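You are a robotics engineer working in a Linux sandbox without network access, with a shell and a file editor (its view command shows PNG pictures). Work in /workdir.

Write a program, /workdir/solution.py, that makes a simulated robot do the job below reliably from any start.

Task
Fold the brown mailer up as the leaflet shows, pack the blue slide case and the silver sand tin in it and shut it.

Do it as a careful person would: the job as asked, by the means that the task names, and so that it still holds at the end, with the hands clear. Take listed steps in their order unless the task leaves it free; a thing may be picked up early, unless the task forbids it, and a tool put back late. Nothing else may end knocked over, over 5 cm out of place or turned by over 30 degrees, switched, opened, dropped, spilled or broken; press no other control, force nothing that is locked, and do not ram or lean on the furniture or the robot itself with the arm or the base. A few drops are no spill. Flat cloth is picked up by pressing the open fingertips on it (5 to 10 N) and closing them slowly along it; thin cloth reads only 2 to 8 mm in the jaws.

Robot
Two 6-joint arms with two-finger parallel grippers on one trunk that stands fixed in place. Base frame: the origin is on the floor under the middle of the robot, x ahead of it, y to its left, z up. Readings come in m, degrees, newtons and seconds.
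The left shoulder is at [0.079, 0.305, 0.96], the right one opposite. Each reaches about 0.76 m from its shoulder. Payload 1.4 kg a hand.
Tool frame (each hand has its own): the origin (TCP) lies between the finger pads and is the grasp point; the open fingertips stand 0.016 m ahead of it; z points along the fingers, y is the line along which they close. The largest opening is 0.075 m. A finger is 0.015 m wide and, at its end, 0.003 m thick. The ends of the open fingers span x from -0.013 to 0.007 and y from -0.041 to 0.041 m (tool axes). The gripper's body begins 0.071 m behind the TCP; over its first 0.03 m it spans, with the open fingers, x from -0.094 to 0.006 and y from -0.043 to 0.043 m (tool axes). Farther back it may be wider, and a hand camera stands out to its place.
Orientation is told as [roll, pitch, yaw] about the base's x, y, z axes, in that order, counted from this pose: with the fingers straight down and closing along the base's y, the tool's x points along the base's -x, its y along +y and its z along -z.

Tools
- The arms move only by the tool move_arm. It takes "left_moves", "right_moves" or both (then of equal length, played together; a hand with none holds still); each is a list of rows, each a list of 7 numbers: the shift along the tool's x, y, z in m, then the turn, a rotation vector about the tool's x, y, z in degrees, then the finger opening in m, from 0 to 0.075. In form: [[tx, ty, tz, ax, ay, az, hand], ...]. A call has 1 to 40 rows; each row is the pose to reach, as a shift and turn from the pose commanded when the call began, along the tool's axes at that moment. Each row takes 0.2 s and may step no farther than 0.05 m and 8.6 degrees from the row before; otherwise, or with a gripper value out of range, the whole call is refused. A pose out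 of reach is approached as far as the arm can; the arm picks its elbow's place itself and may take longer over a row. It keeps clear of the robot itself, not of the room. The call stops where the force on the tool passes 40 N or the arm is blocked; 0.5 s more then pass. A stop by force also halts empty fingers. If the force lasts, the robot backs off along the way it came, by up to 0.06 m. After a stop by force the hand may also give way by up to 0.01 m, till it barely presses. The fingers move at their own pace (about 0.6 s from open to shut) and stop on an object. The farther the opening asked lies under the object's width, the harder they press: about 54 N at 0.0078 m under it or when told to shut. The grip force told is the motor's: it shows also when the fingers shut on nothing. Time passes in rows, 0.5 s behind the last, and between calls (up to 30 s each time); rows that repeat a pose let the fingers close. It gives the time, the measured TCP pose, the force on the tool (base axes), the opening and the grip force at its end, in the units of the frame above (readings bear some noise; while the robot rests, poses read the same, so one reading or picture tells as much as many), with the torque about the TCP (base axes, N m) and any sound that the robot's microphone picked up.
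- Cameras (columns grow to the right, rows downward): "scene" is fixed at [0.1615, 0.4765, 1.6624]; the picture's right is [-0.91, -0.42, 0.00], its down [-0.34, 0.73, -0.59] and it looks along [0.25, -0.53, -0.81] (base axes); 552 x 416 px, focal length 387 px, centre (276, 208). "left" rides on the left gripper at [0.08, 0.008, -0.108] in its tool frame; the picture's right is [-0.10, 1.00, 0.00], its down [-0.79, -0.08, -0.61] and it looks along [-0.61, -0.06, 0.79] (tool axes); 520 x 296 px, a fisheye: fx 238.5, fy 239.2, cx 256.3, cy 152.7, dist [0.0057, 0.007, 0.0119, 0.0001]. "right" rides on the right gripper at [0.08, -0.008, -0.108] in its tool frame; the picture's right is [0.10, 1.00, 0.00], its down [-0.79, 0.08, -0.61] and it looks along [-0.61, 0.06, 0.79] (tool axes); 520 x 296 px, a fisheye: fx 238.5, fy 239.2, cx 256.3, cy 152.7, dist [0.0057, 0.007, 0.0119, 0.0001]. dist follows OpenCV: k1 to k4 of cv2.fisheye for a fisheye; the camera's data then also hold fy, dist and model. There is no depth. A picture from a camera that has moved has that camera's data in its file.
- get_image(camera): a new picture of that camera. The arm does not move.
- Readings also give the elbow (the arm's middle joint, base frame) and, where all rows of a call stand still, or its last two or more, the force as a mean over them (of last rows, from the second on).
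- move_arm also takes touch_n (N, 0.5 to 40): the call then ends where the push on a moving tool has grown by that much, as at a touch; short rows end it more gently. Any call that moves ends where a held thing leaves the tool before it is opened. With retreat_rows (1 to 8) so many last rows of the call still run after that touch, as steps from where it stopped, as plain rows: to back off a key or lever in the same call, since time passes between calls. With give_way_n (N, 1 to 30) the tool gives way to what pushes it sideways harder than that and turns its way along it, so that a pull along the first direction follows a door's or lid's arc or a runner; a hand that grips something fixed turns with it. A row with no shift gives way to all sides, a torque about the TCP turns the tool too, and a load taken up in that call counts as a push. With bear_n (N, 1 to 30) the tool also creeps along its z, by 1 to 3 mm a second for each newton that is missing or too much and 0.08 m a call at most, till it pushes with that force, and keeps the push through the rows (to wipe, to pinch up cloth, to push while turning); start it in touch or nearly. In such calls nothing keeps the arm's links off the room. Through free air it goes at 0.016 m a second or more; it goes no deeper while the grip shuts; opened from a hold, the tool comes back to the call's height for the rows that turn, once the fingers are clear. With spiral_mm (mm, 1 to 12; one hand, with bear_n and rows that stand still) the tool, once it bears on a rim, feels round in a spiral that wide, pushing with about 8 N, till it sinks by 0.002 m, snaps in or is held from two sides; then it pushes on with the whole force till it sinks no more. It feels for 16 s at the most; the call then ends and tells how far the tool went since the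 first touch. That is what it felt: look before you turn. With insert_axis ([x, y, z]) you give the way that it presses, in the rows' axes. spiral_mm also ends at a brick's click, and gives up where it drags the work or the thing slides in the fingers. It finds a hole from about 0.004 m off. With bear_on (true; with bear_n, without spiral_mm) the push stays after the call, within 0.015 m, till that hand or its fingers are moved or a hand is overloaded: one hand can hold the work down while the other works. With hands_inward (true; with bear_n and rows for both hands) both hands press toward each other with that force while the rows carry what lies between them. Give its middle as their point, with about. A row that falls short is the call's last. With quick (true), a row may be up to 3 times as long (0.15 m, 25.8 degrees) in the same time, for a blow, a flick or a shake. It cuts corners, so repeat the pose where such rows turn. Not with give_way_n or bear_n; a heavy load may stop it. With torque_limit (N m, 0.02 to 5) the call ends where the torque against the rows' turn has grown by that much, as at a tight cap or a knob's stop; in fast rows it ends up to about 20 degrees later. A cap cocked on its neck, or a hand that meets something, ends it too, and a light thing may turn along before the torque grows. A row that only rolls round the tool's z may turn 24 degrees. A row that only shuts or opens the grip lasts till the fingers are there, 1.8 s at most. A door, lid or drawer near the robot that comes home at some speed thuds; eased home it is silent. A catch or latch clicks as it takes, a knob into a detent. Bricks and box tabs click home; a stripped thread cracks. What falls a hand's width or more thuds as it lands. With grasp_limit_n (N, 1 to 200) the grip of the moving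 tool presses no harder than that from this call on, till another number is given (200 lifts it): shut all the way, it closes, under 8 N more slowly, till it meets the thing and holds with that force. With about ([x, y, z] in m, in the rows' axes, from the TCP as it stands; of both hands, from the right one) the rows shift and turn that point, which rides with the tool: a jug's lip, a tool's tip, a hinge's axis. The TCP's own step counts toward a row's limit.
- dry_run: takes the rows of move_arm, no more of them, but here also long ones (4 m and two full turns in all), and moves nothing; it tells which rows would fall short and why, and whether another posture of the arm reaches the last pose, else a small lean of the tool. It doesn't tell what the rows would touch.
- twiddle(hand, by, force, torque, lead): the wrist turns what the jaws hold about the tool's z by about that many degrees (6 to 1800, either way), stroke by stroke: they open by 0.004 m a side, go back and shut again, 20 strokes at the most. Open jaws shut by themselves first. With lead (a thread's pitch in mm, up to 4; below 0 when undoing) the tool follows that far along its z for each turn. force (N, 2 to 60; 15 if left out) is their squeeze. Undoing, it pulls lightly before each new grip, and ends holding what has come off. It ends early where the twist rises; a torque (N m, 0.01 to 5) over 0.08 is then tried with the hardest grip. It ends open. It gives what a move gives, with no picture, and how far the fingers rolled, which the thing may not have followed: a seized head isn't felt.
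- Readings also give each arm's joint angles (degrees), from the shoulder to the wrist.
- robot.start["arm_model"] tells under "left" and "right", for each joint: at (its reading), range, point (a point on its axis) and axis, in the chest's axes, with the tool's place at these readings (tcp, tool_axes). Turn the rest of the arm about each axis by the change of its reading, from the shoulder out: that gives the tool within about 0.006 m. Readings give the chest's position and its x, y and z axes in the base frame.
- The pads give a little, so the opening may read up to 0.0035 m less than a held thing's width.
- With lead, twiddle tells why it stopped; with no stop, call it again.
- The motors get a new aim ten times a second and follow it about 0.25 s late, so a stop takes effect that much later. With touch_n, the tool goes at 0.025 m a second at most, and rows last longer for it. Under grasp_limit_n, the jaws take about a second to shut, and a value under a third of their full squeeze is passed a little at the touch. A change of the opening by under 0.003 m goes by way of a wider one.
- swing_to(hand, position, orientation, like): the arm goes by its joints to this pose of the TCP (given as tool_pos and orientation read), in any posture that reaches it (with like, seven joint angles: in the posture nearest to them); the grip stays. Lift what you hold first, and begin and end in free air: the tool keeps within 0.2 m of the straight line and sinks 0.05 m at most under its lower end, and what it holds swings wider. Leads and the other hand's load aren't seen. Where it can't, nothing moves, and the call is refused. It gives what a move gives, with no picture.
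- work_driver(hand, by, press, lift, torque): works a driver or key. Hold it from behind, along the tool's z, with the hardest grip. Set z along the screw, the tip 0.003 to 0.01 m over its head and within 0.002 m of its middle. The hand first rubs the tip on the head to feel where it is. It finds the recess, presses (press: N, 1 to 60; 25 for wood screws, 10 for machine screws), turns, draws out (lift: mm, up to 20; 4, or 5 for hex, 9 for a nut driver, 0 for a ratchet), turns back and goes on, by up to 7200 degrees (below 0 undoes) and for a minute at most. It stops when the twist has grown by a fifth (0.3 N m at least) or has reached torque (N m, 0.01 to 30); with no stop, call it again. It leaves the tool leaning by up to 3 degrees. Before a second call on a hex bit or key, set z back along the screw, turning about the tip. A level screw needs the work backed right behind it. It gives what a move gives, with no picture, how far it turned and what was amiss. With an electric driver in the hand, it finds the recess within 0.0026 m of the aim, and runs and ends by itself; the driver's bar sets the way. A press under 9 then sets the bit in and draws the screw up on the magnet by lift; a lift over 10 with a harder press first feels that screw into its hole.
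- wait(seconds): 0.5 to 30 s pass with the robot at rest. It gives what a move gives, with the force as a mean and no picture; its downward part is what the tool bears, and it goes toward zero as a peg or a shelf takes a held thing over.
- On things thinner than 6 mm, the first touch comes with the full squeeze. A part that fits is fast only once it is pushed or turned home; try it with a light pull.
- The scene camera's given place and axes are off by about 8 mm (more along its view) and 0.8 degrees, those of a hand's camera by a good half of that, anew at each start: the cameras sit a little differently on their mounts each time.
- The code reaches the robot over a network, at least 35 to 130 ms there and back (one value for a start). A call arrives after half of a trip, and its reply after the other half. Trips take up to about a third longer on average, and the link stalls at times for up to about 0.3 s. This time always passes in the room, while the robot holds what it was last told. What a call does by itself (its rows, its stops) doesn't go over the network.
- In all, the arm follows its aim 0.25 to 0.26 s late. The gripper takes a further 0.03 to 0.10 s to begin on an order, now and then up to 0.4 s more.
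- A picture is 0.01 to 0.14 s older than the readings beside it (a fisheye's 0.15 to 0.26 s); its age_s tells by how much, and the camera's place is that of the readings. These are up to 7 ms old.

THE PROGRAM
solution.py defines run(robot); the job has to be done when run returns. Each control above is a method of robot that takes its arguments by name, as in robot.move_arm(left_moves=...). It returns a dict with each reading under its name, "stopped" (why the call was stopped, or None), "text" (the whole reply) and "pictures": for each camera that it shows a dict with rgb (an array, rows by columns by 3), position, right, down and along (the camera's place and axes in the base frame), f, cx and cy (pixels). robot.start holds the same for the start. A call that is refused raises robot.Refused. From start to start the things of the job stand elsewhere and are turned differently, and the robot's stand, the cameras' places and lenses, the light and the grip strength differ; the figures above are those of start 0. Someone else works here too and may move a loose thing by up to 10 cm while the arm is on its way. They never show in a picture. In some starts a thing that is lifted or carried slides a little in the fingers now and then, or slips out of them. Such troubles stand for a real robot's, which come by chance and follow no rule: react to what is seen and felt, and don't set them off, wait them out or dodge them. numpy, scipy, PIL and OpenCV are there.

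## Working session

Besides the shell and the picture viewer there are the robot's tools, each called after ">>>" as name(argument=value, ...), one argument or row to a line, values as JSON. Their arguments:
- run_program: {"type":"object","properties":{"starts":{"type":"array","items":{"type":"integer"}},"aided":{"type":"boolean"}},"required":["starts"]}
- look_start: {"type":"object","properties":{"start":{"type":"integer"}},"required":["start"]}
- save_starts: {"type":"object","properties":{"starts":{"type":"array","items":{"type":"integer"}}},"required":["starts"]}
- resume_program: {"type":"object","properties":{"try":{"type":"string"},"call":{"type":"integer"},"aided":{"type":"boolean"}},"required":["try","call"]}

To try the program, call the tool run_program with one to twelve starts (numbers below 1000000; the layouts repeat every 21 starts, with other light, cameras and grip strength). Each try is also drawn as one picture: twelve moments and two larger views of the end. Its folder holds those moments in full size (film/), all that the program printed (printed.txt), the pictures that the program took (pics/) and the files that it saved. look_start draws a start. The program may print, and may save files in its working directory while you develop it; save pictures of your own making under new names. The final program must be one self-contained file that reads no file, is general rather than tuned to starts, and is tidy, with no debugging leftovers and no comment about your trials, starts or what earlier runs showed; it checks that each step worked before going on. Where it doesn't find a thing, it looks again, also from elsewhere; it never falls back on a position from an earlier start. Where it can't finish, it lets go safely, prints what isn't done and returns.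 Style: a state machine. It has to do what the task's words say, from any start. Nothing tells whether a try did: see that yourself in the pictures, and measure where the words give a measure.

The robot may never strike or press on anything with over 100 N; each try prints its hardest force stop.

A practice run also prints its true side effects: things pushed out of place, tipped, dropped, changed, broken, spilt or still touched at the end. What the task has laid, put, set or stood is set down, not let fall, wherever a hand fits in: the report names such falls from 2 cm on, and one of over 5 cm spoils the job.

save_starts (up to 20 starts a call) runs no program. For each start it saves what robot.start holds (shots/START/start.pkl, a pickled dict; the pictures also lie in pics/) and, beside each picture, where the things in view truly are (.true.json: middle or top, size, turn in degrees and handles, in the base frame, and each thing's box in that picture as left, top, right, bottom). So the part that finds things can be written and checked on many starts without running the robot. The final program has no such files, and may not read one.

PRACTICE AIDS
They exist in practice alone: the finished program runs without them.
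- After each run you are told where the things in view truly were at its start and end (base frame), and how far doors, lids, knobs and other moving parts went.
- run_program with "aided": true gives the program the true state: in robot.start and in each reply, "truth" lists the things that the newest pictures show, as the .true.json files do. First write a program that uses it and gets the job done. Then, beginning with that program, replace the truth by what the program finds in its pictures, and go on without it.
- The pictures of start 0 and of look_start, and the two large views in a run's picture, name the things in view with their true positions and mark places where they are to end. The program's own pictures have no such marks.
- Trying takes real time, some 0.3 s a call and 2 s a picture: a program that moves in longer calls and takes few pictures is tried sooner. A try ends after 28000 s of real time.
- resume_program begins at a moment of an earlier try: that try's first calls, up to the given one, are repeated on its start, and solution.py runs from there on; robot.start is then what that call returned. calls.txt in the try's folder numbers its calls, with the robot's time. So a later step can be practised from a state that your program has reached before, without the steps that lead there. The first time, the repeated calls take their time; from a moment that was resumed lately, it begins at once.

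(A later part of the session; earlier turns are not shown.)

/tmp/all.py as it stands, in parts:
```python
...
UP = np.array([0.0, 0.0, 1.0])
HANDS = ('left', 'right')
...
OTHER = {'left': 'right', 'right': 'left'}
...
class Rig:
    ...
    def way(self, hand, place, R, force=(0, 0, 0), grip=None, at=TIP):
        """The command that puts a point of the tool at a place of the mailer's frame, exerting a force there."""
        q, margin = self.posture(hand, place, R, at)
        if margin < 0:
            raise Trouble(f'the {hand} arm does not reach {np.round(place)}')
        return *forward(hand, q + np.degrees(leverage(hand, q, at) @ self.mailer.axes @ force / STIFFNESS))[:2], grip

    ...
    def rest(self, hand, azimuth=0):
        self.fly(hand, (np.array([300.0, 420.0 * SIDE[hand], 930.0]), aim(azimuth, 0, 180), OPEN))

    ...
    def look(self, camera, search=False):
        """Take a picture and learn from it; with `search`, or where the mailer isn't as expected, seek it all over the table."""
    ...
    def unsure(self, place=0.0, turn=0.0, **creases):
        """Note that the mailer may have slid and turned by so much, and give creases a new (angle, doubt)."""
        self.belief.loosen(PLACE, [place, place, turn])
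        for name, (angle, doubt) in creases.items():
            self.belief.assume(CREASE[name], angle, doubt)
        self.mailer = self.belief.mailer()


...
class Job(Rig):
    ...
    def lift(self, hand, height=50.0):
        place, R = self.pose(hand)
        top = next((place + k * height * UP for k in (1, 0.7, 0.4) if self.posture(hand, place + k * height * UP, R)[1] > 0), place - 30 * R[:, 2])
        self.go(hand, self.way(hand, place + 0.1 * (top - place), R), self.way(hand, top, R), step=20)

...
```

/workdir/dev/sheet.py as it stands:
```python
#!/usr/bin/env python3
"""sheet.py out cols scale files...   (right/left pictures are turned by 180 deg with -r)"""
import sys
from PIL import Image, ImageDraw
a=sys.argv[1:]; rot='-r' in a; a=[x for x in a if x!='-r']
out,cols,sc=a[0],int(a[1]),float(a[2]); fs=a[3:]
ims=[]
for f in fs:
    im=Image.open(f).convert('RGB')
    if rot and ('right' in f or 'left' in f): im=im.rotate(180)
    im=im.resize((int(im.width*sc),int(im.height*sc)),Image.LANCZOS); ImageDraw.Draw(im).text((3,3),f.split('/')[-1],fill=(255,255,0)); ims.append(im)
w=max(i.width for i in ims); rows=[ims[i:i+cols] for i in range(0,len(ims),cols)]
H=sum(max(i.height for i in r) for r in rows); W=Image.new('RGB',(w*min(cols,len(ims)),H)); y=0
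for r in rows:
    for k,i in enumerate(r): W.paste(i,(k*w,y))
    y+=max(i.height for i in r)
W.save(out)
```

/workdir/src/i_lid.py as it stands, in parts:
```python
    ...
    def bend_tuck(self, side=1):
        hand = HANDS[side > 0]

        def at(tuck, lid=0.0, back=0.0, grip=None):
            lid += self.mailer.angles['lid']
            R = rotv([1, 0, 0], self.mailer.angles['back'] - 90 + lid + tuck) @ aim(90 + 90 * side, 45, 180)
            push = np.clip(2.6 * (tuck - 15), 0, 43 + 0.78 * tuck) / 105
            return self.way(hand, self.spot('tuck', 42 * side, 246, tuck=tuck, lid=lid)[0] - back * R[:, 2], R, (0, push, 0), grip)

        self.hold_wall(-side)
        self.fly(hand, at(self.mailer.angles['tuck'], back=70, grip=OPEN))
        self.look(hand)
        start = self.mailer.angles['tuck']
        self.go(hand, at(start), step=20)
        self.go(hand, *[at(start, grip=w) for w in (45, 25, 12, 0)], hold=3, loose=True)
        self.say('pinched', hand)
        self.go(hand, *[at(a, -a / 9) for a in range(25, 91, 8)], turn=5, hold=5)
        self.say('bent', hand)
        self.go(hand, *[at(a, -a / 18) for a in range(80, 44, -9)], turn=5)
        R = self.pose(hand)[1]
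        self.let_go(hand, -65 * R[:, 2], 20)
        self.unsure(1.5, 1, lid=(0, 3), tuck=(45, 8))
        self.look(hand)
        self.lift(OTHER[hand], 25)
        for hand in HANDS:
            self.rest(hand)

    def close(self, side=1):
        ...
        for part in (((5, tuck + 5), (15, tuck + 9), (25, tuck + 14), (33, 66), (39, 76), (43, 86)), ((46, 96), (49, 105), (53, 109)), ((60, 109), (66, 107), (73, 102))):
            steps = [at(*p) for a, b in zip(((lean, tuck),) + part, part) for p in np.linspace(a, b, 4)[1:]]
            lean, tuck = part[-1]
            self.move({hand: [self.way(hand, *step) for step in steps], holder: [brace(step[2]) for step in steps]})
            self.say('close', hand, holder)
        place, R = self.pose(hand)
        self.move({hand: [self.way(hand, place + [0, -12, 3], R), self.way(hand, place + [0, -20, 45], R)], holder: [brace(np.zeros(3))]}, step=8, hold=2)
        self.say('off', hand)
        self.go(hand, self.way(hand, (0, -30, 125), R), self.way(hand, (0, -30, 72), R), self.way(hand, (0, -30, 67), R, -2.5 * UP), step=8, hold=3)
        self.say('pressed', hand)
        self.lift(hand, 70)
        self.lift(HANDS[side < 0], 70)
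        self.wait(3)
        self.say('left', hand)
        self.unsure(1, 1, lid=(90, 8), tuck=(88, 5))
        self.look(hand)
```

>>> resume_program(
  try="051_start8",
  call=77,
  aided=true,
)

```text
start 8: the program ran to its end; ended at 427 s after 128 calls; force stops 0; side effects: sample mailer back is still touched; sample mailer left back ear is still touched; sample mailer flap is still touched; picture: runs/053_start8/film.png
truly, at the start (base frame, m): brown mailer middle [0.459, 0.057, 0.741], turned -83.0 degrees; blue slide case middle [0.689, 0.284, 0.749], turned 109.0 degrees; brown mailer inside top [0.463, 0.058, 0.743], turned -83.0 degrees; silver sand tin middle [0.735, -0.081, 0.749], turned 153.0 degrees; brown mailer right inner wall middle [0.48, -0.131, 0.741], turned to 0.0 degrees (shut 90.0, open 0.0); brown mailer left inner wall middle [0.437, 0.245, 0.741], turned to 0.0 degrees (shut 90.0, open 0.0); brown mailer right front ear middle [0.388, -0.06, 0.741], turned to -0.0 degrees (shut 90.0, open 0.0); brown mailer right wall top middle [0.477, -0.097, 0.741], turned to 0.0 degrees (shut 90.0, open 0.0); brown mailer left wall top middle [0.441, 0.211, 0.741], turned to 0.0 degrees (shut 90.0, open 0.0)
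truly, at the end (base frame, m): brown mailer middle [0.41, -0.007, 0.742], turned -91.0 degrees; blue slide case middle [0.439, 0.397, 0.749], turned -1.0 degrees; brown mailer inside top [0.414, -0.007, 0.743], turned -91.0 degrees; silver sand tin middle [0.436, -0.4, 0.749], turned 137.0 degrees; brown mailer left back ear middle [0.466, 0.101, 0.772], turned to 0.1 degrees (shut 90.0, open 0.0); brown mailer right wall top middle [0.408, -0.092, 0.805], turned to 89.6 degrees (shut 90.0, open 0.0); brown mailer left lid wing middle [0.467, 0.092, 0.857], turned to 0.3 degrees (shut 90.0, open 0.0); brown mailer right lid wing middle [0.462, -0.108, 0.857], turned to 0.4 degrees (shut 90.0, open 0.0); brown mailer left outer wall middle [0.413, 0.113, 0.742], turned to 0.4 degrees (shut 90.0, open 0.0); brown mailer back wall middle [0.463, -0.008, 0.773], turned to 90.7 degrees (shut 90.0, open 0.0); brown mailer right inner wall middle [0.408, -0.088, 0.774], turned to 89.8 degrees (shut 90.0, open 0.0); brown mailer right outer wall middle [0.408, -0.095, 0.773], turned to 89.6 degrees (shut 90.0, open 0.0); brown mailer right front ear middle [0.377, -0.091, 0.772], turned to 89.5 degrees (shut 90.0, open 0.0); brown mailer left wall top middle [0.414, 0.148, 0.742], turned to -0.2 degrees (shut 90.0, open 0.0); brown mailer right back ear middle [0.438, -0.093, 0.771], turned to 89.5 degrees (shut 90.0, open 0.0); brown mailer lid middle [0.465, -0.008, 0.857], turned to -2.6 degrees (shut 90.0, open 0.0)
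truly, parts that move: brown mailer right inner wall turns from 90 (shut) to 0 (open) degrees: 0 at the start, 0 to 108.8 on the way, 89.8 at the end; brown mailer left inner wall turns from 90 (shut) to 0 (open) degrees: 0 at the start, 0 to 5.7 on the way, 0.1 at the end; brown mailer right front ear turns from 90 (shut) to 0 (open) degrees: -0 at the start, -38.1 to 159.5 on the way, 89.5 at the end; brown mailer right wall top turns from 90 (shut) to 0 (open) degrees: 0 at the start, 0 to 99.2 on the way, 89.6 at the end; brown mailer left wall top turns from 90 (shut) to 0 (open) degrees: 0 at the start, -0.2 to 3.9 on the way, -0.2 at the end; brown mailer left front ear turns from 90 (shut) to 0 (open) degrees: -0 at the start, -38.1 to 0.2 on the way, -19.6 at the end; brown mailer left outer wall turns from 90 (shut) to 0 (open) degrees: -0 at the start, -1.8 to 0.8 on the way, 0.4 at the end; brown mailer left back ear turns from 90 (shut) to 0 (open) degrees: 0 at the start, -4.1 to 0.9 on the way, 0.1 at the end
5.1] w0.0 R[-33.4 -24.8  32.8] F[ 0.4 -1.3  0.7] w0.2 | box err -0 3 1.4 front=140 back=138 lid=-3 fe-=-20 be-=-4 fe+=-20 be+=-4
153 look right 0.89 box err -0 3 0.2 front=90(-4~2) back=80(-0~2) lid=-1(+1~3) fe-=-20(+4~7) be-=-1(+1~0) fe+=-20(+5~8) be+=-1(+1~0)
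154 look left 0.76 box err -1 2 0.0 fe-=-20(+4~7) fe+=-20(+5~8)
CHECKPOINT raise_back call 154 t=305
157 look right 0.72 box err -1 1 -0.0 
160 turned R[-29.6 -52.7  39.5] F[ 0.1 -0.2  0.7] w2.2 | box err -3 -1 0.6 back=77
163 look right 0.87 box err -1 1 0.7 
CHECKPOINT turn_box call 164 t=332
166 look left 0.71 box err -1 2 0.7 
170 hold L[-37.5 -54.4  39.4] F[ 0.3  0.  -6.4] w2.3 | box err -4 -1 0.1 
172 look right 0.75 box err -0 -1 0.3 
173 swept R[51.5 42.7 24.4] F[-0.9  0.7 -0.7] w0.0 | box err -0 0 1.3 back=68 be+=158
175 look right 0.83 box err 1 0 0.8 be+=86(-2~1)
177 look right 0.73 box err 1 0 0.8 
178 swept R[ 51.9 -35.9  18.2] F[ 0.8 -0.6  1. ] w0.0 | box err 1 -1 0.8 fe+=160
180 look right 0.82 box err 1 -0 1.2 fe+=87(+0~2)
CHECKPOINT fold_ears1 call 180 t=372
184 look left 0.53 box err -0 -0 1.4 
187 hold L[-72.3  53.6  41.5] F[ 0.9  0.7 -6.4] w2.2 | box err -0 3 1.4 back=90 lid=1
CHECKPOINT hold_back1 call 187 t=389
189 look right 0.81 box err -1 -0 0.7 
190 tipped L[-76.8  54.9  54.3] F[ 3.4  1.5 -4.5] w2.2 | box err 1 -0 0.7 TILT 8 z23 o-=-2 top-=4 i-=6
192 under R[202.5  -7.2  10.8] F[-0.  -0.   0.2] w0.0 L[-72.2  53.8  41.2] F[-0.6 -0.9 -7.3] w2.2 | box err 0 -0 0.7 o-=1 top-=-0 i-=0 o+=9 top+=6 i+=5
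193 up R[114.1  -5.5  86.3] F[-1.   0.4 -0.6] w70.1 L[-72.2  53.9  41.2] F[-0.4 -0.6 -7.4] w2.2 | box err 0 -0 0.7 be+=89 o+=82
194 over R[74.3 -5.8 77.9] F[-0.4  0.  -0.1] w70.0 | box err 0 1 1.7 fe+=90 o+=90 top+=28 i+=13
195 over R[59.4 -4.4 54.1] F[-2.1  1.6 -4.1] w70.1 | box err 0 1 1.7 top+=77 i+=11
196 over R[65.6 -1.9 28.1] F[-0.3  1.1 -4. ] w45.3 | box err 1 1 1.7 be-=0 top+=99 i+=36
197 over R[74.3 -2.1 17.3] F[-0.2  1.3 -4.8] w29.4 | box err 1 1 1.7 i+=59
198 pinch R[83.  -2.8 16.1] F[-0.4  0.7 -3.2] w8.5 L[-72.4  53.9  41.1] F[-0.3 -0.8 -7.4] w2.2 | box err 1 1 1.7 top+=71 i+=109
CHECKPOINT pinched call 198 t=417
199 drag R[89.3 -6.5 13. ] F[ 1.6 -0.5 -1. ] w12.6 | box err -1 1 1.7 top+=79 i+=102
201 free R[ 88.9 -32.3  82.7] F[0.  0.2 0.2] w33.7 | box err -1 1 0.7 
   SOUND 203 ['heard: click, click']
203 press R[81.8 -5.  66.1] F[ 0.2  0.8 -8.2] w0.0 | box err -1 1 0.7 top+=91 i+=90
205 look right 0.76 box err -1 1 0.8 lid=-3(+2~1)
CHECKPOINT fold_side1 call 205 t=427
```

```bash
cd /workdir; head -42 runs/053_start8/printed.txt | cut -c1-190; python3 - <<'E'
p='/workdir/src/i_lid.py'; s=open(p).read()
s=s.replace("""        self.unsure(1.5, 1, lid=(0, 3), tuck=(45, 8))
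        self.look(hand)
""","""        self.unsure(1.5, 1, lid=(0, 3), tuck=(45, 8))
        self.look(hand)
        self.lift(OTHER[hand], 25)
        for hand in HANDS:
            self.rest(hand)
""")
s=s.replace("self.way(hand, (0, -30, 66), R), self.way(hand, (0, -30, 65), R, -6 * UP), step=8, hold=3)","self.way(hand, (0, -30, 72), R), self.way(hand, (0, -30, 67), R, -2.5 * UP), step=8, hold=3)")
open(p,'w').write(s)
p='/workdir/dev/dryall.py'; s=open(p).read()
s=s.replace(" unhold "," ")
open(p,'w').write(s)
E
./mk "-swap:1 -fold_ears:-1 -fold_side:-1 -swap:-1 -fold_wing:1 -fold_wing:-1 bend_tuck pack:TIN pack:CASE close" 053/fold_side1
```

```text
79 look left 0.86 box err 0 -1 0.1 
81 look right 0.89 box err 0 -1 0.1 
82 pressed L[-40.   99.5   3.3] F[  0.5   0.4 -10.4] w0.0 R[ 88.  -43.2   2.5] F[ 0.   0.5 -9.4] w0.0 | box err 0 -1 0.1 
83 lagging L[  0.5 -52.4   4.1] F[ 2.  -7.8 -5.5] w0.0 R[154.7  44.5   1.3] F[-2.5 -1.9 -8.3] w0.0 | box err -92 31 -70.9 
84 lagging L[  1.8 -56.6   3.6] F[ 2.2 -7.8 -7.2] w0.0 R[154.8  45.    1.6] F[-2.  -1.4 -8.5] w0.0 | box err -93 32 -71.9 
85 dragged L[-36.9 101.8   2.2] F[-8.2 -3.1 -6.6] w0.0 R[ 85.6 -39.4   2.1] F[-0.8  1.6 -8.9] w0.0 | box err -1 -14 10.1 
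88 look left 0.78 box err -1 -2 0.4 
89 look right 0.93 box err -1 -1 0.4 
91 look left 0.74 box err -1 -1 0.4 
93 look right 0.83 box err -1 -0 0.3 
94 pressed L[ -7.7 126.7   4. ] F[  0.8  -0.8 -11.8] w0.0 R[  5.2 -65.6   2.3] F[ 0.5  0.2 -9.8] w0.0 | box err -1 -0 0.3 
95 lagging L[-17.9 117.1   2. ] F[-7.3 -3.7 -5.1] w0.0 R[ 11.3 -76.3   0.1] F[  2.2  -4.8 -10.4] w0.0 | box err -4 5 -1.7 
96 lagging L[-21.2 114.3   2. ] F[-7.  -4.9 -7. ] w0.0 R[ 13.9 -77.    1.1] F[  3.9  -4.1 -10.9] w0.0 | box err -3 7 -2.7 
97 dragged L[ -8.3 126.5   1.9] F[-7.3 -4.2 -8.2] w0.0 R[  1.7 -67.4   2.1] F[  5.   -3.8 -12.2] w0.0 | box err -0 -3 4.1 
100 look left 0.80 box err -1 1 0.6 
101 look right 0.86 box err -1 0 0.5 
CHECKPOINT lay_out call 103 t=200
105 look right 0.84 box err -1 1 0.4 
109 look left 0.88 box err -1 1 0.3 
114 arc L[-18.7 258.   38.1] F[-0.1 -7.7 -2.5] w0.0 | box err 0 3 0.3 tuck=40
116 look left 0.87 box err -0 2 0.2 tuck=15(+0~4)
CHECKPOINT scoop_tuck call 117 t=224
120 look left 0.87 box err -1 2 0.2 
124 look right 0.74 box err -1 1 0.2 
129 arc R[-32.6 -99.6  40. ] F[-0.1  8.1 -1.7] w0.2 | box err -1 1 0.2 front=39
131 look right 0.82 box err -1 -1 0.3 front=14(-2~6)
135 bend R[-34.6 -16.4  23.1] F[  0.5   8.7 -10.9] w0.2 | box err -1 -1 0.3 front=148 fe-=-30 fe+=-30
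136 left R[-33.8 -13.   22.2] F[ 0.4  3.8 -8.2] w0.2 | box err -1 -5 0.3 front=151 fe-=-38 fe+=-38
137 look left 0.75 box err -0 1 0.4 fe-=-38(+6~5) fe+=-38(+8~10)
CHECKPOINT raise_front call 137 t=262
139 look left 0.49 box err -0 0 0.4 fe-=-38(+6~5) fe+=-38(+8~10)
140 under L[-14.7 197.   27.8] F[-0.4  0.4  0.5] w0.0 R[-34.2 -18.5  22.2] F[ 0.4  3.1 -7.8] w0.2 | box err -0 0 0.4 back=9 lid=7 tuck=22
141 lift L[-13.8 163.7  91.3] F[-0.7 -0.7  0.8] w0.0 R[-34.2 -18.5  22.2] F[ 0.4  3.1 -7.8] w0.2 | box err -0 0 0.4 back=34 lid=11 tuck=17
142 lift L[-14.9 102.9 131.6] F[-0.6 -0.2  0.7] w0.0 R[-34.2 -18.5  22.2] F[ 0.4  3.1 -7.8] w0.2 | box err -0 0 0.4 back=65
143 lift L[-14.8  17.3 135.1] F[-0.1 -2.7 -0.7] w0.0 R[-34.3 -18.3  22.1] F[ 0.4  2.6 -7.6] w0.2 | box err -0 0 0.4 back=102 lid=8
144 back L[-15.7  94.1  35.8] F[ 0.4 -0.7 -0.2] w0.0 R[-34.2 -18.1  22.1] F[ 0.4  2.4 -7.5] w0.2 | box err -0 0 0.4 back=44 lid=1
145 bend L[-16.2  75.7  45.7] F[-0.3 -0.1  0.2] w0.0 R[-34.2 -18.1  22.1] F[ 0.4  2.4 -7.5] w0.2 | box err -0 0 0.4 back=67
146 bend L[-16.1  39.8  47.4] F[-0.3 -1.  -0.6] w0.0 R[-34.2 -18.1  22.1] F[ 0.4  2.4 -7.5] w0.2 | box err -0 0 0.4 back=110
147 bend L[-16.1  32.4  43.7] F[-0.2 -1.4 -1.4] w0.0 R[-34.2 -18.1  22. ] F[ 0.4  2.3 -7.5] w0.2 | box err -0 0 0.4 back=120
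149 held L[-15.6  18.3  34.5] F[ 0.1 -3.  -5.1] w0.0 R[-33.4 -24.8  32.8] F[ 0.4 -1.3  0.7] w0.2 | box err -0 3 1.4 front=140 back=138 lid=-3 fe-=-20 be-=-4 fe+=-20 be+=-4
153 look right 0.89 box err -0 3 0.2 front=90(-4~2) back=80(-0~2) lid=-1(+1~3) fe-=-20(+4~7) be-=-1(+1~0) fe+=-20(+5~8) be+=-1(+1~0)
154 look left 0.76 box err -1 2 0.0 fe-=-20(+4~7) fe+=-20(+5~8)
/workdir/runs/053_start8/ck_fold_side1.pkl call 205
```

>>> resume_program(
  try="053_start8",
  call=205,
  aided=true,
)

```text
start 8: the program ran to its end; ended at 725 s after 152 calls; force stops 0; side effects: none; picture: runs/054_start8/film.png
truly, at the start (base frame, m): brown mailer middle [0.459, 0.057, 0.741], turned -83.0 degrees; blue slide case middle [0.689, 0.284, 0.749], turned 109.0 degrees; brown mailer inside top [0.463, 0.058, 0.743], turned -83.0 degrees; silver sand tin middle [0.735, -0.081, 0.749], turned 153.0 degrees; brown mailer right inner wall middle [0.48, -0.131, 0.741], turned to 0.0 degrees (shut 90.0, open 0.0); brown mailer left inner wall middle [0.437, 0.245, 0.741], turned to 0.0 degrees (shut 90.0, open 0.0); brown mailer right front ear middle [0.388, -0.06, 0.741], turned to -0.0 degrees (shut 90.0, open 0.0); brown mailer right wall top middle [0.477, -0.097, 0.741], turned to 0.0 degrees (shut 90.0, open 0.0); brown mailer left wall top middle [0.441, 0.211, 0.741], turned to 0.0 degrees (shut 90.0, open 0.0)
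truly, at the end (base frame, m): brown mailer middle [0.418, -0.008, 0.741], turned -93.0 degrees; blue slide case middle [0.426, 0.021, 0.752], turned -3.0 degrees; brown mailer inside top [0.422, -0.008, 0.743], turned -93.0 degrees; silver sand tin middle [0.42, -0.039, 0.752], turned 140.0 degrees; brown mailer left lid wing middle [0.454, 0.07, 0.856], turned to 84.5 degrees (shut 90.0, open 0.0); brown mailer left wall top middle [0.422, 0.077, 0.805], turned to 85.4 degrees (shut 90.0, open 0.0); brown mailer tuck flap middle [0.449, -0.01, 0.927], turned to 46.4 degrees (shut 90.0, open 0.0); brown mailer front wall middle [0.364, -0.005, 0.773], turned to 89.6 degrees (shut 90.0, open 0.0); brown mailer lid middle [0.473, -0.011, 0.857], turned to 5.2 degrees (shut 90.0, open 0.0); brown mailer right lid wing middle [0.446, -0.093, 0.856], turned to 73.5 degrees (shut 90.0, open 0.0); brown mailer right wall top middle [0.414, -0.093, 0.805], turned to 89.3 degrees (shut 90.0, open 0.0); brown mailer left inner wall middle [0.422, 0.073, 0.774], turned to 93.9 degrees (shut 90.0, open 0.0); brown mailer left outer wall middle [0.422, 0.081, 0.773], turned to 89.6 degrees (shut 90.0, open 0.0); brown mailer right front ear middle [0.383, -0.091, 0.772], turned to 89.5 degrees (shut 90.0, open 0.0); brown mailer right inner wall middle [0.414, -0.089, 0.774], turned to 90.0 degrees (shut 90.0, open 0.0); brown mailer right outer wall middle [0.413, -0.096, 0.773], turned to 89.5 degrees (shut 90.0, open 0.0)
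truly, parts that move: brown mailer right inner wall turns from 90 (shut) to 0 (open) degrees: 0 at the start, 0 to 108.8 on the way, 90 at the end; brown mailer left inner wall turns from 90 (shut) to 0 (open) degrees: 0 at the start, 0 to 110.3 on the way, 93.9 at the end; brown mailer right front ear turns from 90 (shut) to 0 (open) degrees: -0 at the start, -38.1 to 159.5 on the way, 89.5 at the end; brown mailer right wall top turns from 90 (shut) to 0 (open) degrees: 0 at the start, 0 to 99.2 on the way, 89.3 at the end; brown mailer left wall top turns from 90 (shut) to 0 (open) degrees: 0 at the start, -0.2 to 91.3 on the way, 85.4 at the end; brown mailer left front ear turns from 90 (shut) to 0 (open) degrees: -0 at the start, -38.1 to 158.6 on the way, 89.5 at the end; brown mailer left outer wall turns from 90 (shut) to 0 (open) degrees: -0 at the start, -1.8 to 90.4 on the way, 89.6 at the end; brown mailer left back ear turns from 90 (shut) to 0 (open) degrees: 0 at the start, -4.1 to 144 on the way, 89.4 at the end
OINT swap-1 call 247 t=525
CHECKPOINT fold_wing1 call 265 t=556
CHECKPOINT fold_wing-1 call 283 t=585
285 look left 0.80 box err 2 1 1.0 back=84(-0~0) lid=-0(-0~1) tuck=10(+1~1) w-=95(-4~1) fe-=90(+1~3) be-=89(+0~4) o-=90(+1~0) top-=85(+3~3) i-=94(-3~3) w+=93(+0~2)
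287 holding L[-88.4 -23.8  64.1] F[ -0.1  -0.3 -12.8] w0.0 | box err 2 1 1.0 
289 look right 0.67 box err 2 1 1.0 w-=95(-4~1)
291 pinched R[ 41.6  72.  193. ] F[ 0.2 -0.1  0. ] w1.9 | box err 1 1 1.0 
292 bent R[ 41.3  67.2 171.8] F[ 1.8 -2.   1. ] w1.9 | box err 1 -1 -0.0 lid=-8 tuck=87
296 look right 0.78 box err -0 0 -0.5 lid=-1(-0~1) tuck=45(-1~1)
CHECKPOINT bend_tuck call 299 t=623
301 look right 0.00 box err 1 0 -0.5 
303 look right 0.00 box err 1 0 -0.5 
305 look right 0.86 box err 1 0 -0.5 
307 look right 0.83 box err 1 0 -0.5 
309 look right 0.83 box err 1 0 -0.4 
312 took R[310.6  65.9   3. ] F[ 0.   0.3 -0.3] w53.4 | box err 1 0 -0.4 
313 carried R[24.1  3.8 30. ] F[-0.2  1.  -1.7] w52.8 | box err 1 1 -0.4 w+=90
317 down R[24.3  4.5  6. ] F[-0.2  1.1 -2.3] w52.8 | box err -0 1 -0.4 
321 look right 0.67 box err -1 0 0.2 w+=73(+20~2)
CHECKPOINT packTIN call 322 t=656
324 look left 0.83 box err -0 -0 0.3 w+=73(+20~2)
326 look left 0.81 box err -0 -0 0.3 w+=73(+20~2)
329 took L[-404.6   -1.3    3.5] F[-0.5  1.1 -2.6] w36.4 | box err -0 -0 0.3 
330 carried L[-31.6   1.7  29.9] F[ 0.4  1.3 -3.1] w36.4 | box err -0 -0 0.3 w-=92
335 down L[-28.7   5.3   7.7] F[ 0.4  1.  -2.6] w36.4 | box err -0 -0 0.3 
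339 look left 0.71 box err -0 1 0.6 w-=84(+7~1)
CHECKPOINT packCASE call 340 t=685
342 look left 0.70 box err 0 0 0.7 w-=84(+7~1) w+=74(+20~2)
345 holding L[-88.3 -25.3  63.2] F[ -0.7  -0.1 -16.4] w0.0 | box err 0 0 0.7 
347 look right 0.75 box err 1 -0 0.6 w-=84(+7~1) w+=74(+20~2)
349 close R[-34.6 -39.  116.8] F[-0.   0.2 -0.5] w0.0 L[-84.3 -26.2  66.7] F[ -0.8  -1.  -16.2] w0.0 | box err 1 -0 0.6 back=87 lid=5 tuck=46
350 close R[-41.6 -24.  105.4] F[ 0.1 -0.2  0.5] w0.0 L[-84.1 -26.7  66.6] F[ -1.1  -2.4 -16. ] w0.0 | box err 1 -0 0.6 
351 close R[-42.8 -33.4  72.8] F[-0.4  0.7 -0.5] w0.0 L[-84.3 -26.6  66.4] F[ -1.   -2.2 -16. ] w0.0 | box err 1 -0 0.6 
352 off R[-43.3 -53.5 116.5] F[ 0.9 -1.6  1.9] w0.0 | box err 1 -0 0.6 
353 pressed R[  6.5 -37.3  58.1] F[ 0.1  0.2 -0.4] w0.0 | box err 1 -0 0.6 
356 left R[  5.5 -37.1 127. ] F[ 1.  -2.   2.4] w0.0 | box err 1 -0 0.6 
357 look right 0.61 box err 0 0 0.3 lid=5(+93~1) tuck=46(+42~5) w-=84(+7~1) w+=74(+20~2)
CHECKPOINT close call 357 t=725
```

```bash
cd /workdir; head -12 runs/054_start8/printed.txt | cut -c1-190; ls runs/054_start8/film runs/054_start8/pics | tr '\n' ' ' | tail -c 900; P=runs/054_start8/pics; python3 dev/sheet.py pics/a.png 3 0.9 $(ls $P/*.png | tail -6)
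```

```text
CHECKPOINT swap1 call 209 t=440
CHECKPOINT fold_ears-1 call 225 t=479
CHECKPOINT pinched call 236 t=505
   SOUND 241 ['heard: click, click']
CHECKPOINT fold_side-1 call 243 t=516
CHECKPOINT swap-1 call 247 t=525
CHECKPOINT fold_wing1 call 265 t=556
CHECKPOINT fold_wing-1 call 283 t=585
285 look left 0.80 box err 2 1 1.0 back=84(-0~0) lid=-0(-0~1) tuck=10(+1~1) w-=95(-4~1) fe-=90(+1~3) be-=89(+0~4) o-=90(+1~0) top-=85(+3~3) i-=94(-3~3) w+=93(+0~2)
287 holding L[-88.4 -23.8  64.1] F[ -0.1  -0.3 -12.8] w0.0 | box err 2 1 1.0 
289 look right 0.67 box err 2 1 1.0 w-=95(-4~1)
291 pinched R[ 41.6  72.  193. ] F[ 0.2 -0.1  0. ] w1.9 | box err 1 1 1.0 
25s.png  runs/054_start8/pics: 246_right.json 246_right.png 253_right.json 253_right.png 259_left.json 259_left.png 262_left.json 262_left.png 265_left.json 265_left.png 268_left.json 268_left.png 270_left.json 270_left.png 287_left.json 287_left.png 294_left.json 294_left.png 296_right.json 296_right.png 310_right.json 310_right.png 311_left.json 311_left.png 313_right.json 313_right.png 315_left.json 315_left.png 329_left.json 329_left.png 330_right.json 330_right.png 332_left.json 332_left.png 336_right.json 336_right.png 344_right.json 344_right.png 349_right.json 349_right.png 351_right.json 351_right.png 353_right.json 353_right.png 355_right.json 355_right.png 357_right.json 357_right.png 370_right.json 370_right.png 373_left.json 373_left.png 375_left.json 375_left.png 389_left.json 389_left.png 392_left.json 392_left.png 397_right.json 397_right.png 408_right.json 408_right.png 
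```

View /workdir/pics/a.png

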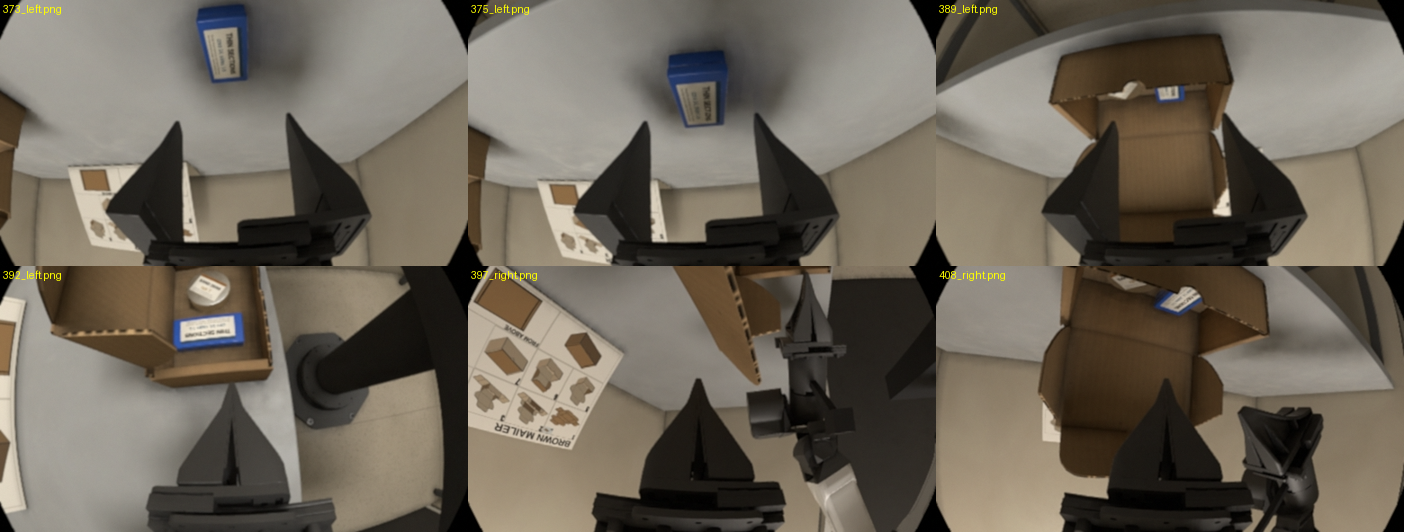

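```bash
cd /workdir; wc -l src/*; cat mk; cat dev/harness.py
```

```text
  111 src/a_head.py
   58 src/b_model.py
  279 src/c_vis.py
   99 src/c_wis.py
  143 src/d_belief.py
  211 src/e_rig.py
  314 src/f_job.py
  133 src/g_walls.py
  147 src/h_ears.py
  120 src/i_lid.py
 1615 total
#!/usr/bin/env python3
"""mk 'step step ...' [checkpoint-file] [extra.py]"""
import sys, glob, base64, zlib, pickle
src = ''.join(open(f).read() for f in sorted(glob.glob('/workdir/src/[a-y]_*.py')))
src += open('/workdir/dev/harness.py').read()
ck = ''
for a in sys.argv[2:]:
    if a.endswith('.py'): src += open(a).read()
    else:
        run, name = a.split('/'); f = glob.glob('/workdir/runs/%s*/ck_%s.pkl' % (run, name))[0]
        ck = base64.b64encode(zlib.compress(open(f, 'rb').read())).decode(); print(f, 'call', pickle.load(open(f, 'rb'))[2])
steps = ', '.join(s[1:] if s[0] == '@' else repr(s) for s in sys.argv[1].split())
open('/workdir/solution.py', 'w').write(src + '\nCHECKPOINT = %r\ndef run(robot):\n    dev_run(robot, [%s])\n' % (ck, steps))
compile(open('/workdir/solution.py').read(), 's', 'exec')

# ======================= dev harness
import pickle, base64, zlib, traceback
np.set_printoptions(precision=1, suppress=True, linewidth=170)
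TN = {'front wall': 'front', 'back wall': 'back', 'lid': 'lid', 'tuck flap': 'tuck'}
for _k, _s in (('left', '-'), ('right', '+')):
    TN.update({_k + ' lid wing': 'wing' + _s, _k + ' front ear': 'front_ear' + _s, _k + ' back ear': 'back_ear' + _s, _k + ' outer wall': 'outer' + _s, _k + ' wall top': 'top' + _s, _k + ' inner wall': 'inner' + _s})
class Spy:
    def __init__(s, robot, n=0):
        s._r, s.n, s.start, s.Refused, s.ang, s.fresh, s.box, s.T = robot, n, robot.start, robot.Refused, {}, {}, None, {}
        s.note(robot.start)
    def note(s, r):
        T = {t['name']: t for t in r.get('truth', [])}
        if not T: return
        s.T.update(T)
        s.fresh = {v: T['brown mailer ' + k]['now'] for k, v in TN.items() if 'brown mailer ' + k in T}; s.ang.update(s.fresh)
        if 'brown mailer' in T: m = T['brown mailer']; s.box = np.array([m['centre'][0] * 1000, m['centre'][1] * 1000, m['yaw'], m['tilt'], m['centre'][2] * 1000 - 741])
    def __getattr__(s, name):
        def call(**kw):
            r = getattr(s._r, name)(**kw); s.n += 1; s.note(r)
            snd = [l[:200] for l in r.get('text', '').split('\n') if l and not re.match(r"(time|(left|right)_(tool_pos|orientation|force|moment|grip_width|grasp_force|joint angles|elbow|mean force)|\w+ joints allow a turn about the tool's z of|chest \w+):", l)] if name != 'get_image' else []
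            if snd: print('   SOUND', s.n, snd)
            return r
        return call
def short(n): return n.replace('front_ear', 'fe').replace('back_ear', 'be').replace('outer', 'o').replace('inner', 'i').replace('wing', 'w')
class Dev(Job):
    gauge = np.zeros(3); quiet = False
    def boxerr(s):
        b = s.robot.box
        if b is None: return ''
        d = s.belief.mean[:3] - b[:3] - s.gauge; d[2] = wrap(d[2]); d[:2] = d[:2] @ s.mailer.axes[:2, :2]
        return 'box err %.0f %.0f %.1f' % tuple(d) + (' TILT %d z%.0f' % (b[3], b[4]) if b[3] else '')
    def news(s, k, v):
        new = abs(s.told.get(k, 0) - v) > 1.5
        if new: s.told[k] = v
        return new
    told = {}
    def say(s, tag, *hs, at=TIP):
        if s.quiet: return
        print('%d %s' % (s.robot.n, tag), *['%s%s F%s w%.1f' % (h[0].upper(), s.pose(h, at)[0], s.force(h, at), s.opening(h)) for h in hs], '|', s.boxerr(), ' '.join('%s=%.0f' % (short(k), v) for k, v in s.robot.fresh.items() if s.news(k, v)))
    def picture(s, camera):
        v = Job.picture(s, camera); s.shots.append(dict(n=s.robot.n, cam=camera, prior=copy.deepcopy(s.belief.__dict__), ang=dict(s.robot.ang), fresh=dict(s.robot.fresh), box=s.robot.box, view={k: getattr(v, k) for k in ('p', 'pivot', 'hand', 'joints', 'tone')})); return v
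    def look(s, camera, *a, **k):
        q = Job.look(s, camera, *a, **k); s.shots[-1]['post'] = copy.deepcopy(s.belief.__dict__)
        if not s.quiet: print('%d look %s %.2f' % (s.robot.n, camera, q), s.boxerr(), ' '.join('%s=%.0f(%+.0f~%.0f)' % (short(k), v, s.mailer.angles[k] - v, s.belief.cov[CREASE[k], CREASE[k]] ** 0.5) for k, v in s.robot.fresh.items() if s.news(k, v) or (abs(s.mailer.angles[k] - v) > 4 and k[:3] not in ('top', 'inn'))))
        return q
    def save(s, name):
        d = {k: v for k, v in s.__dict__.items() if k not in ('robot', 'shots', 'belief', 'mailer', 'reading', 'view')}
        d['reading'] = {k: v for k, v in s.reading.items() if k not in ('pictures', 'truth')}
        pickle.dump((d, s.belief.__dict__, s.robot.n, s.robot.ang), open('ck_%s.pkl' % name, 'wb')); print('CHECKPOINT', name, 'call', s.robot.n, 't=%.0f' % s.reading['time'])
def dev_run(robot, steps):
    spy = Spy(robot); j = Dev(spy); j.shots = []
    if CHECKPOINT:
        d, b, spy.n, ang = pickle.loads(zlib.decompress(base64.b64decode(CHECKPOINT))); j.__dict__.update(d); j.belief.__dict__.update(b); j.mailer = j.belief.mailer(); spy.ang = ang | spy.ang; j.told.update(spy.ang)
    try:
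        for st in steps:
            name = st if isinstance(st, str) else st.__name__
            j.quiet = name.startswith('-'); name = name.lstrip('-')
            if isinstance(st, str):
                f, *args = name.split(':'); getattr(j, f)(*[eval(a) for a in args]); name = name.replace(':', '').replace("'", '')
            else: st(j)
            if name == 'survey' and spy.box is not None:
                j.gauge = j.belief.mean[:3] - spy.box[:3]; j.gauge[2] = wrap(j.gauge[2]); print('gauge', j.gauge, 'box', j.belief.mean[:3])
            j.save(name)
    except Exception:
        print('call', spy.n, traceback.format_exc()[-700:])
    pickle.dump(j.shots, open('shots.pkl', 'wb'))
```

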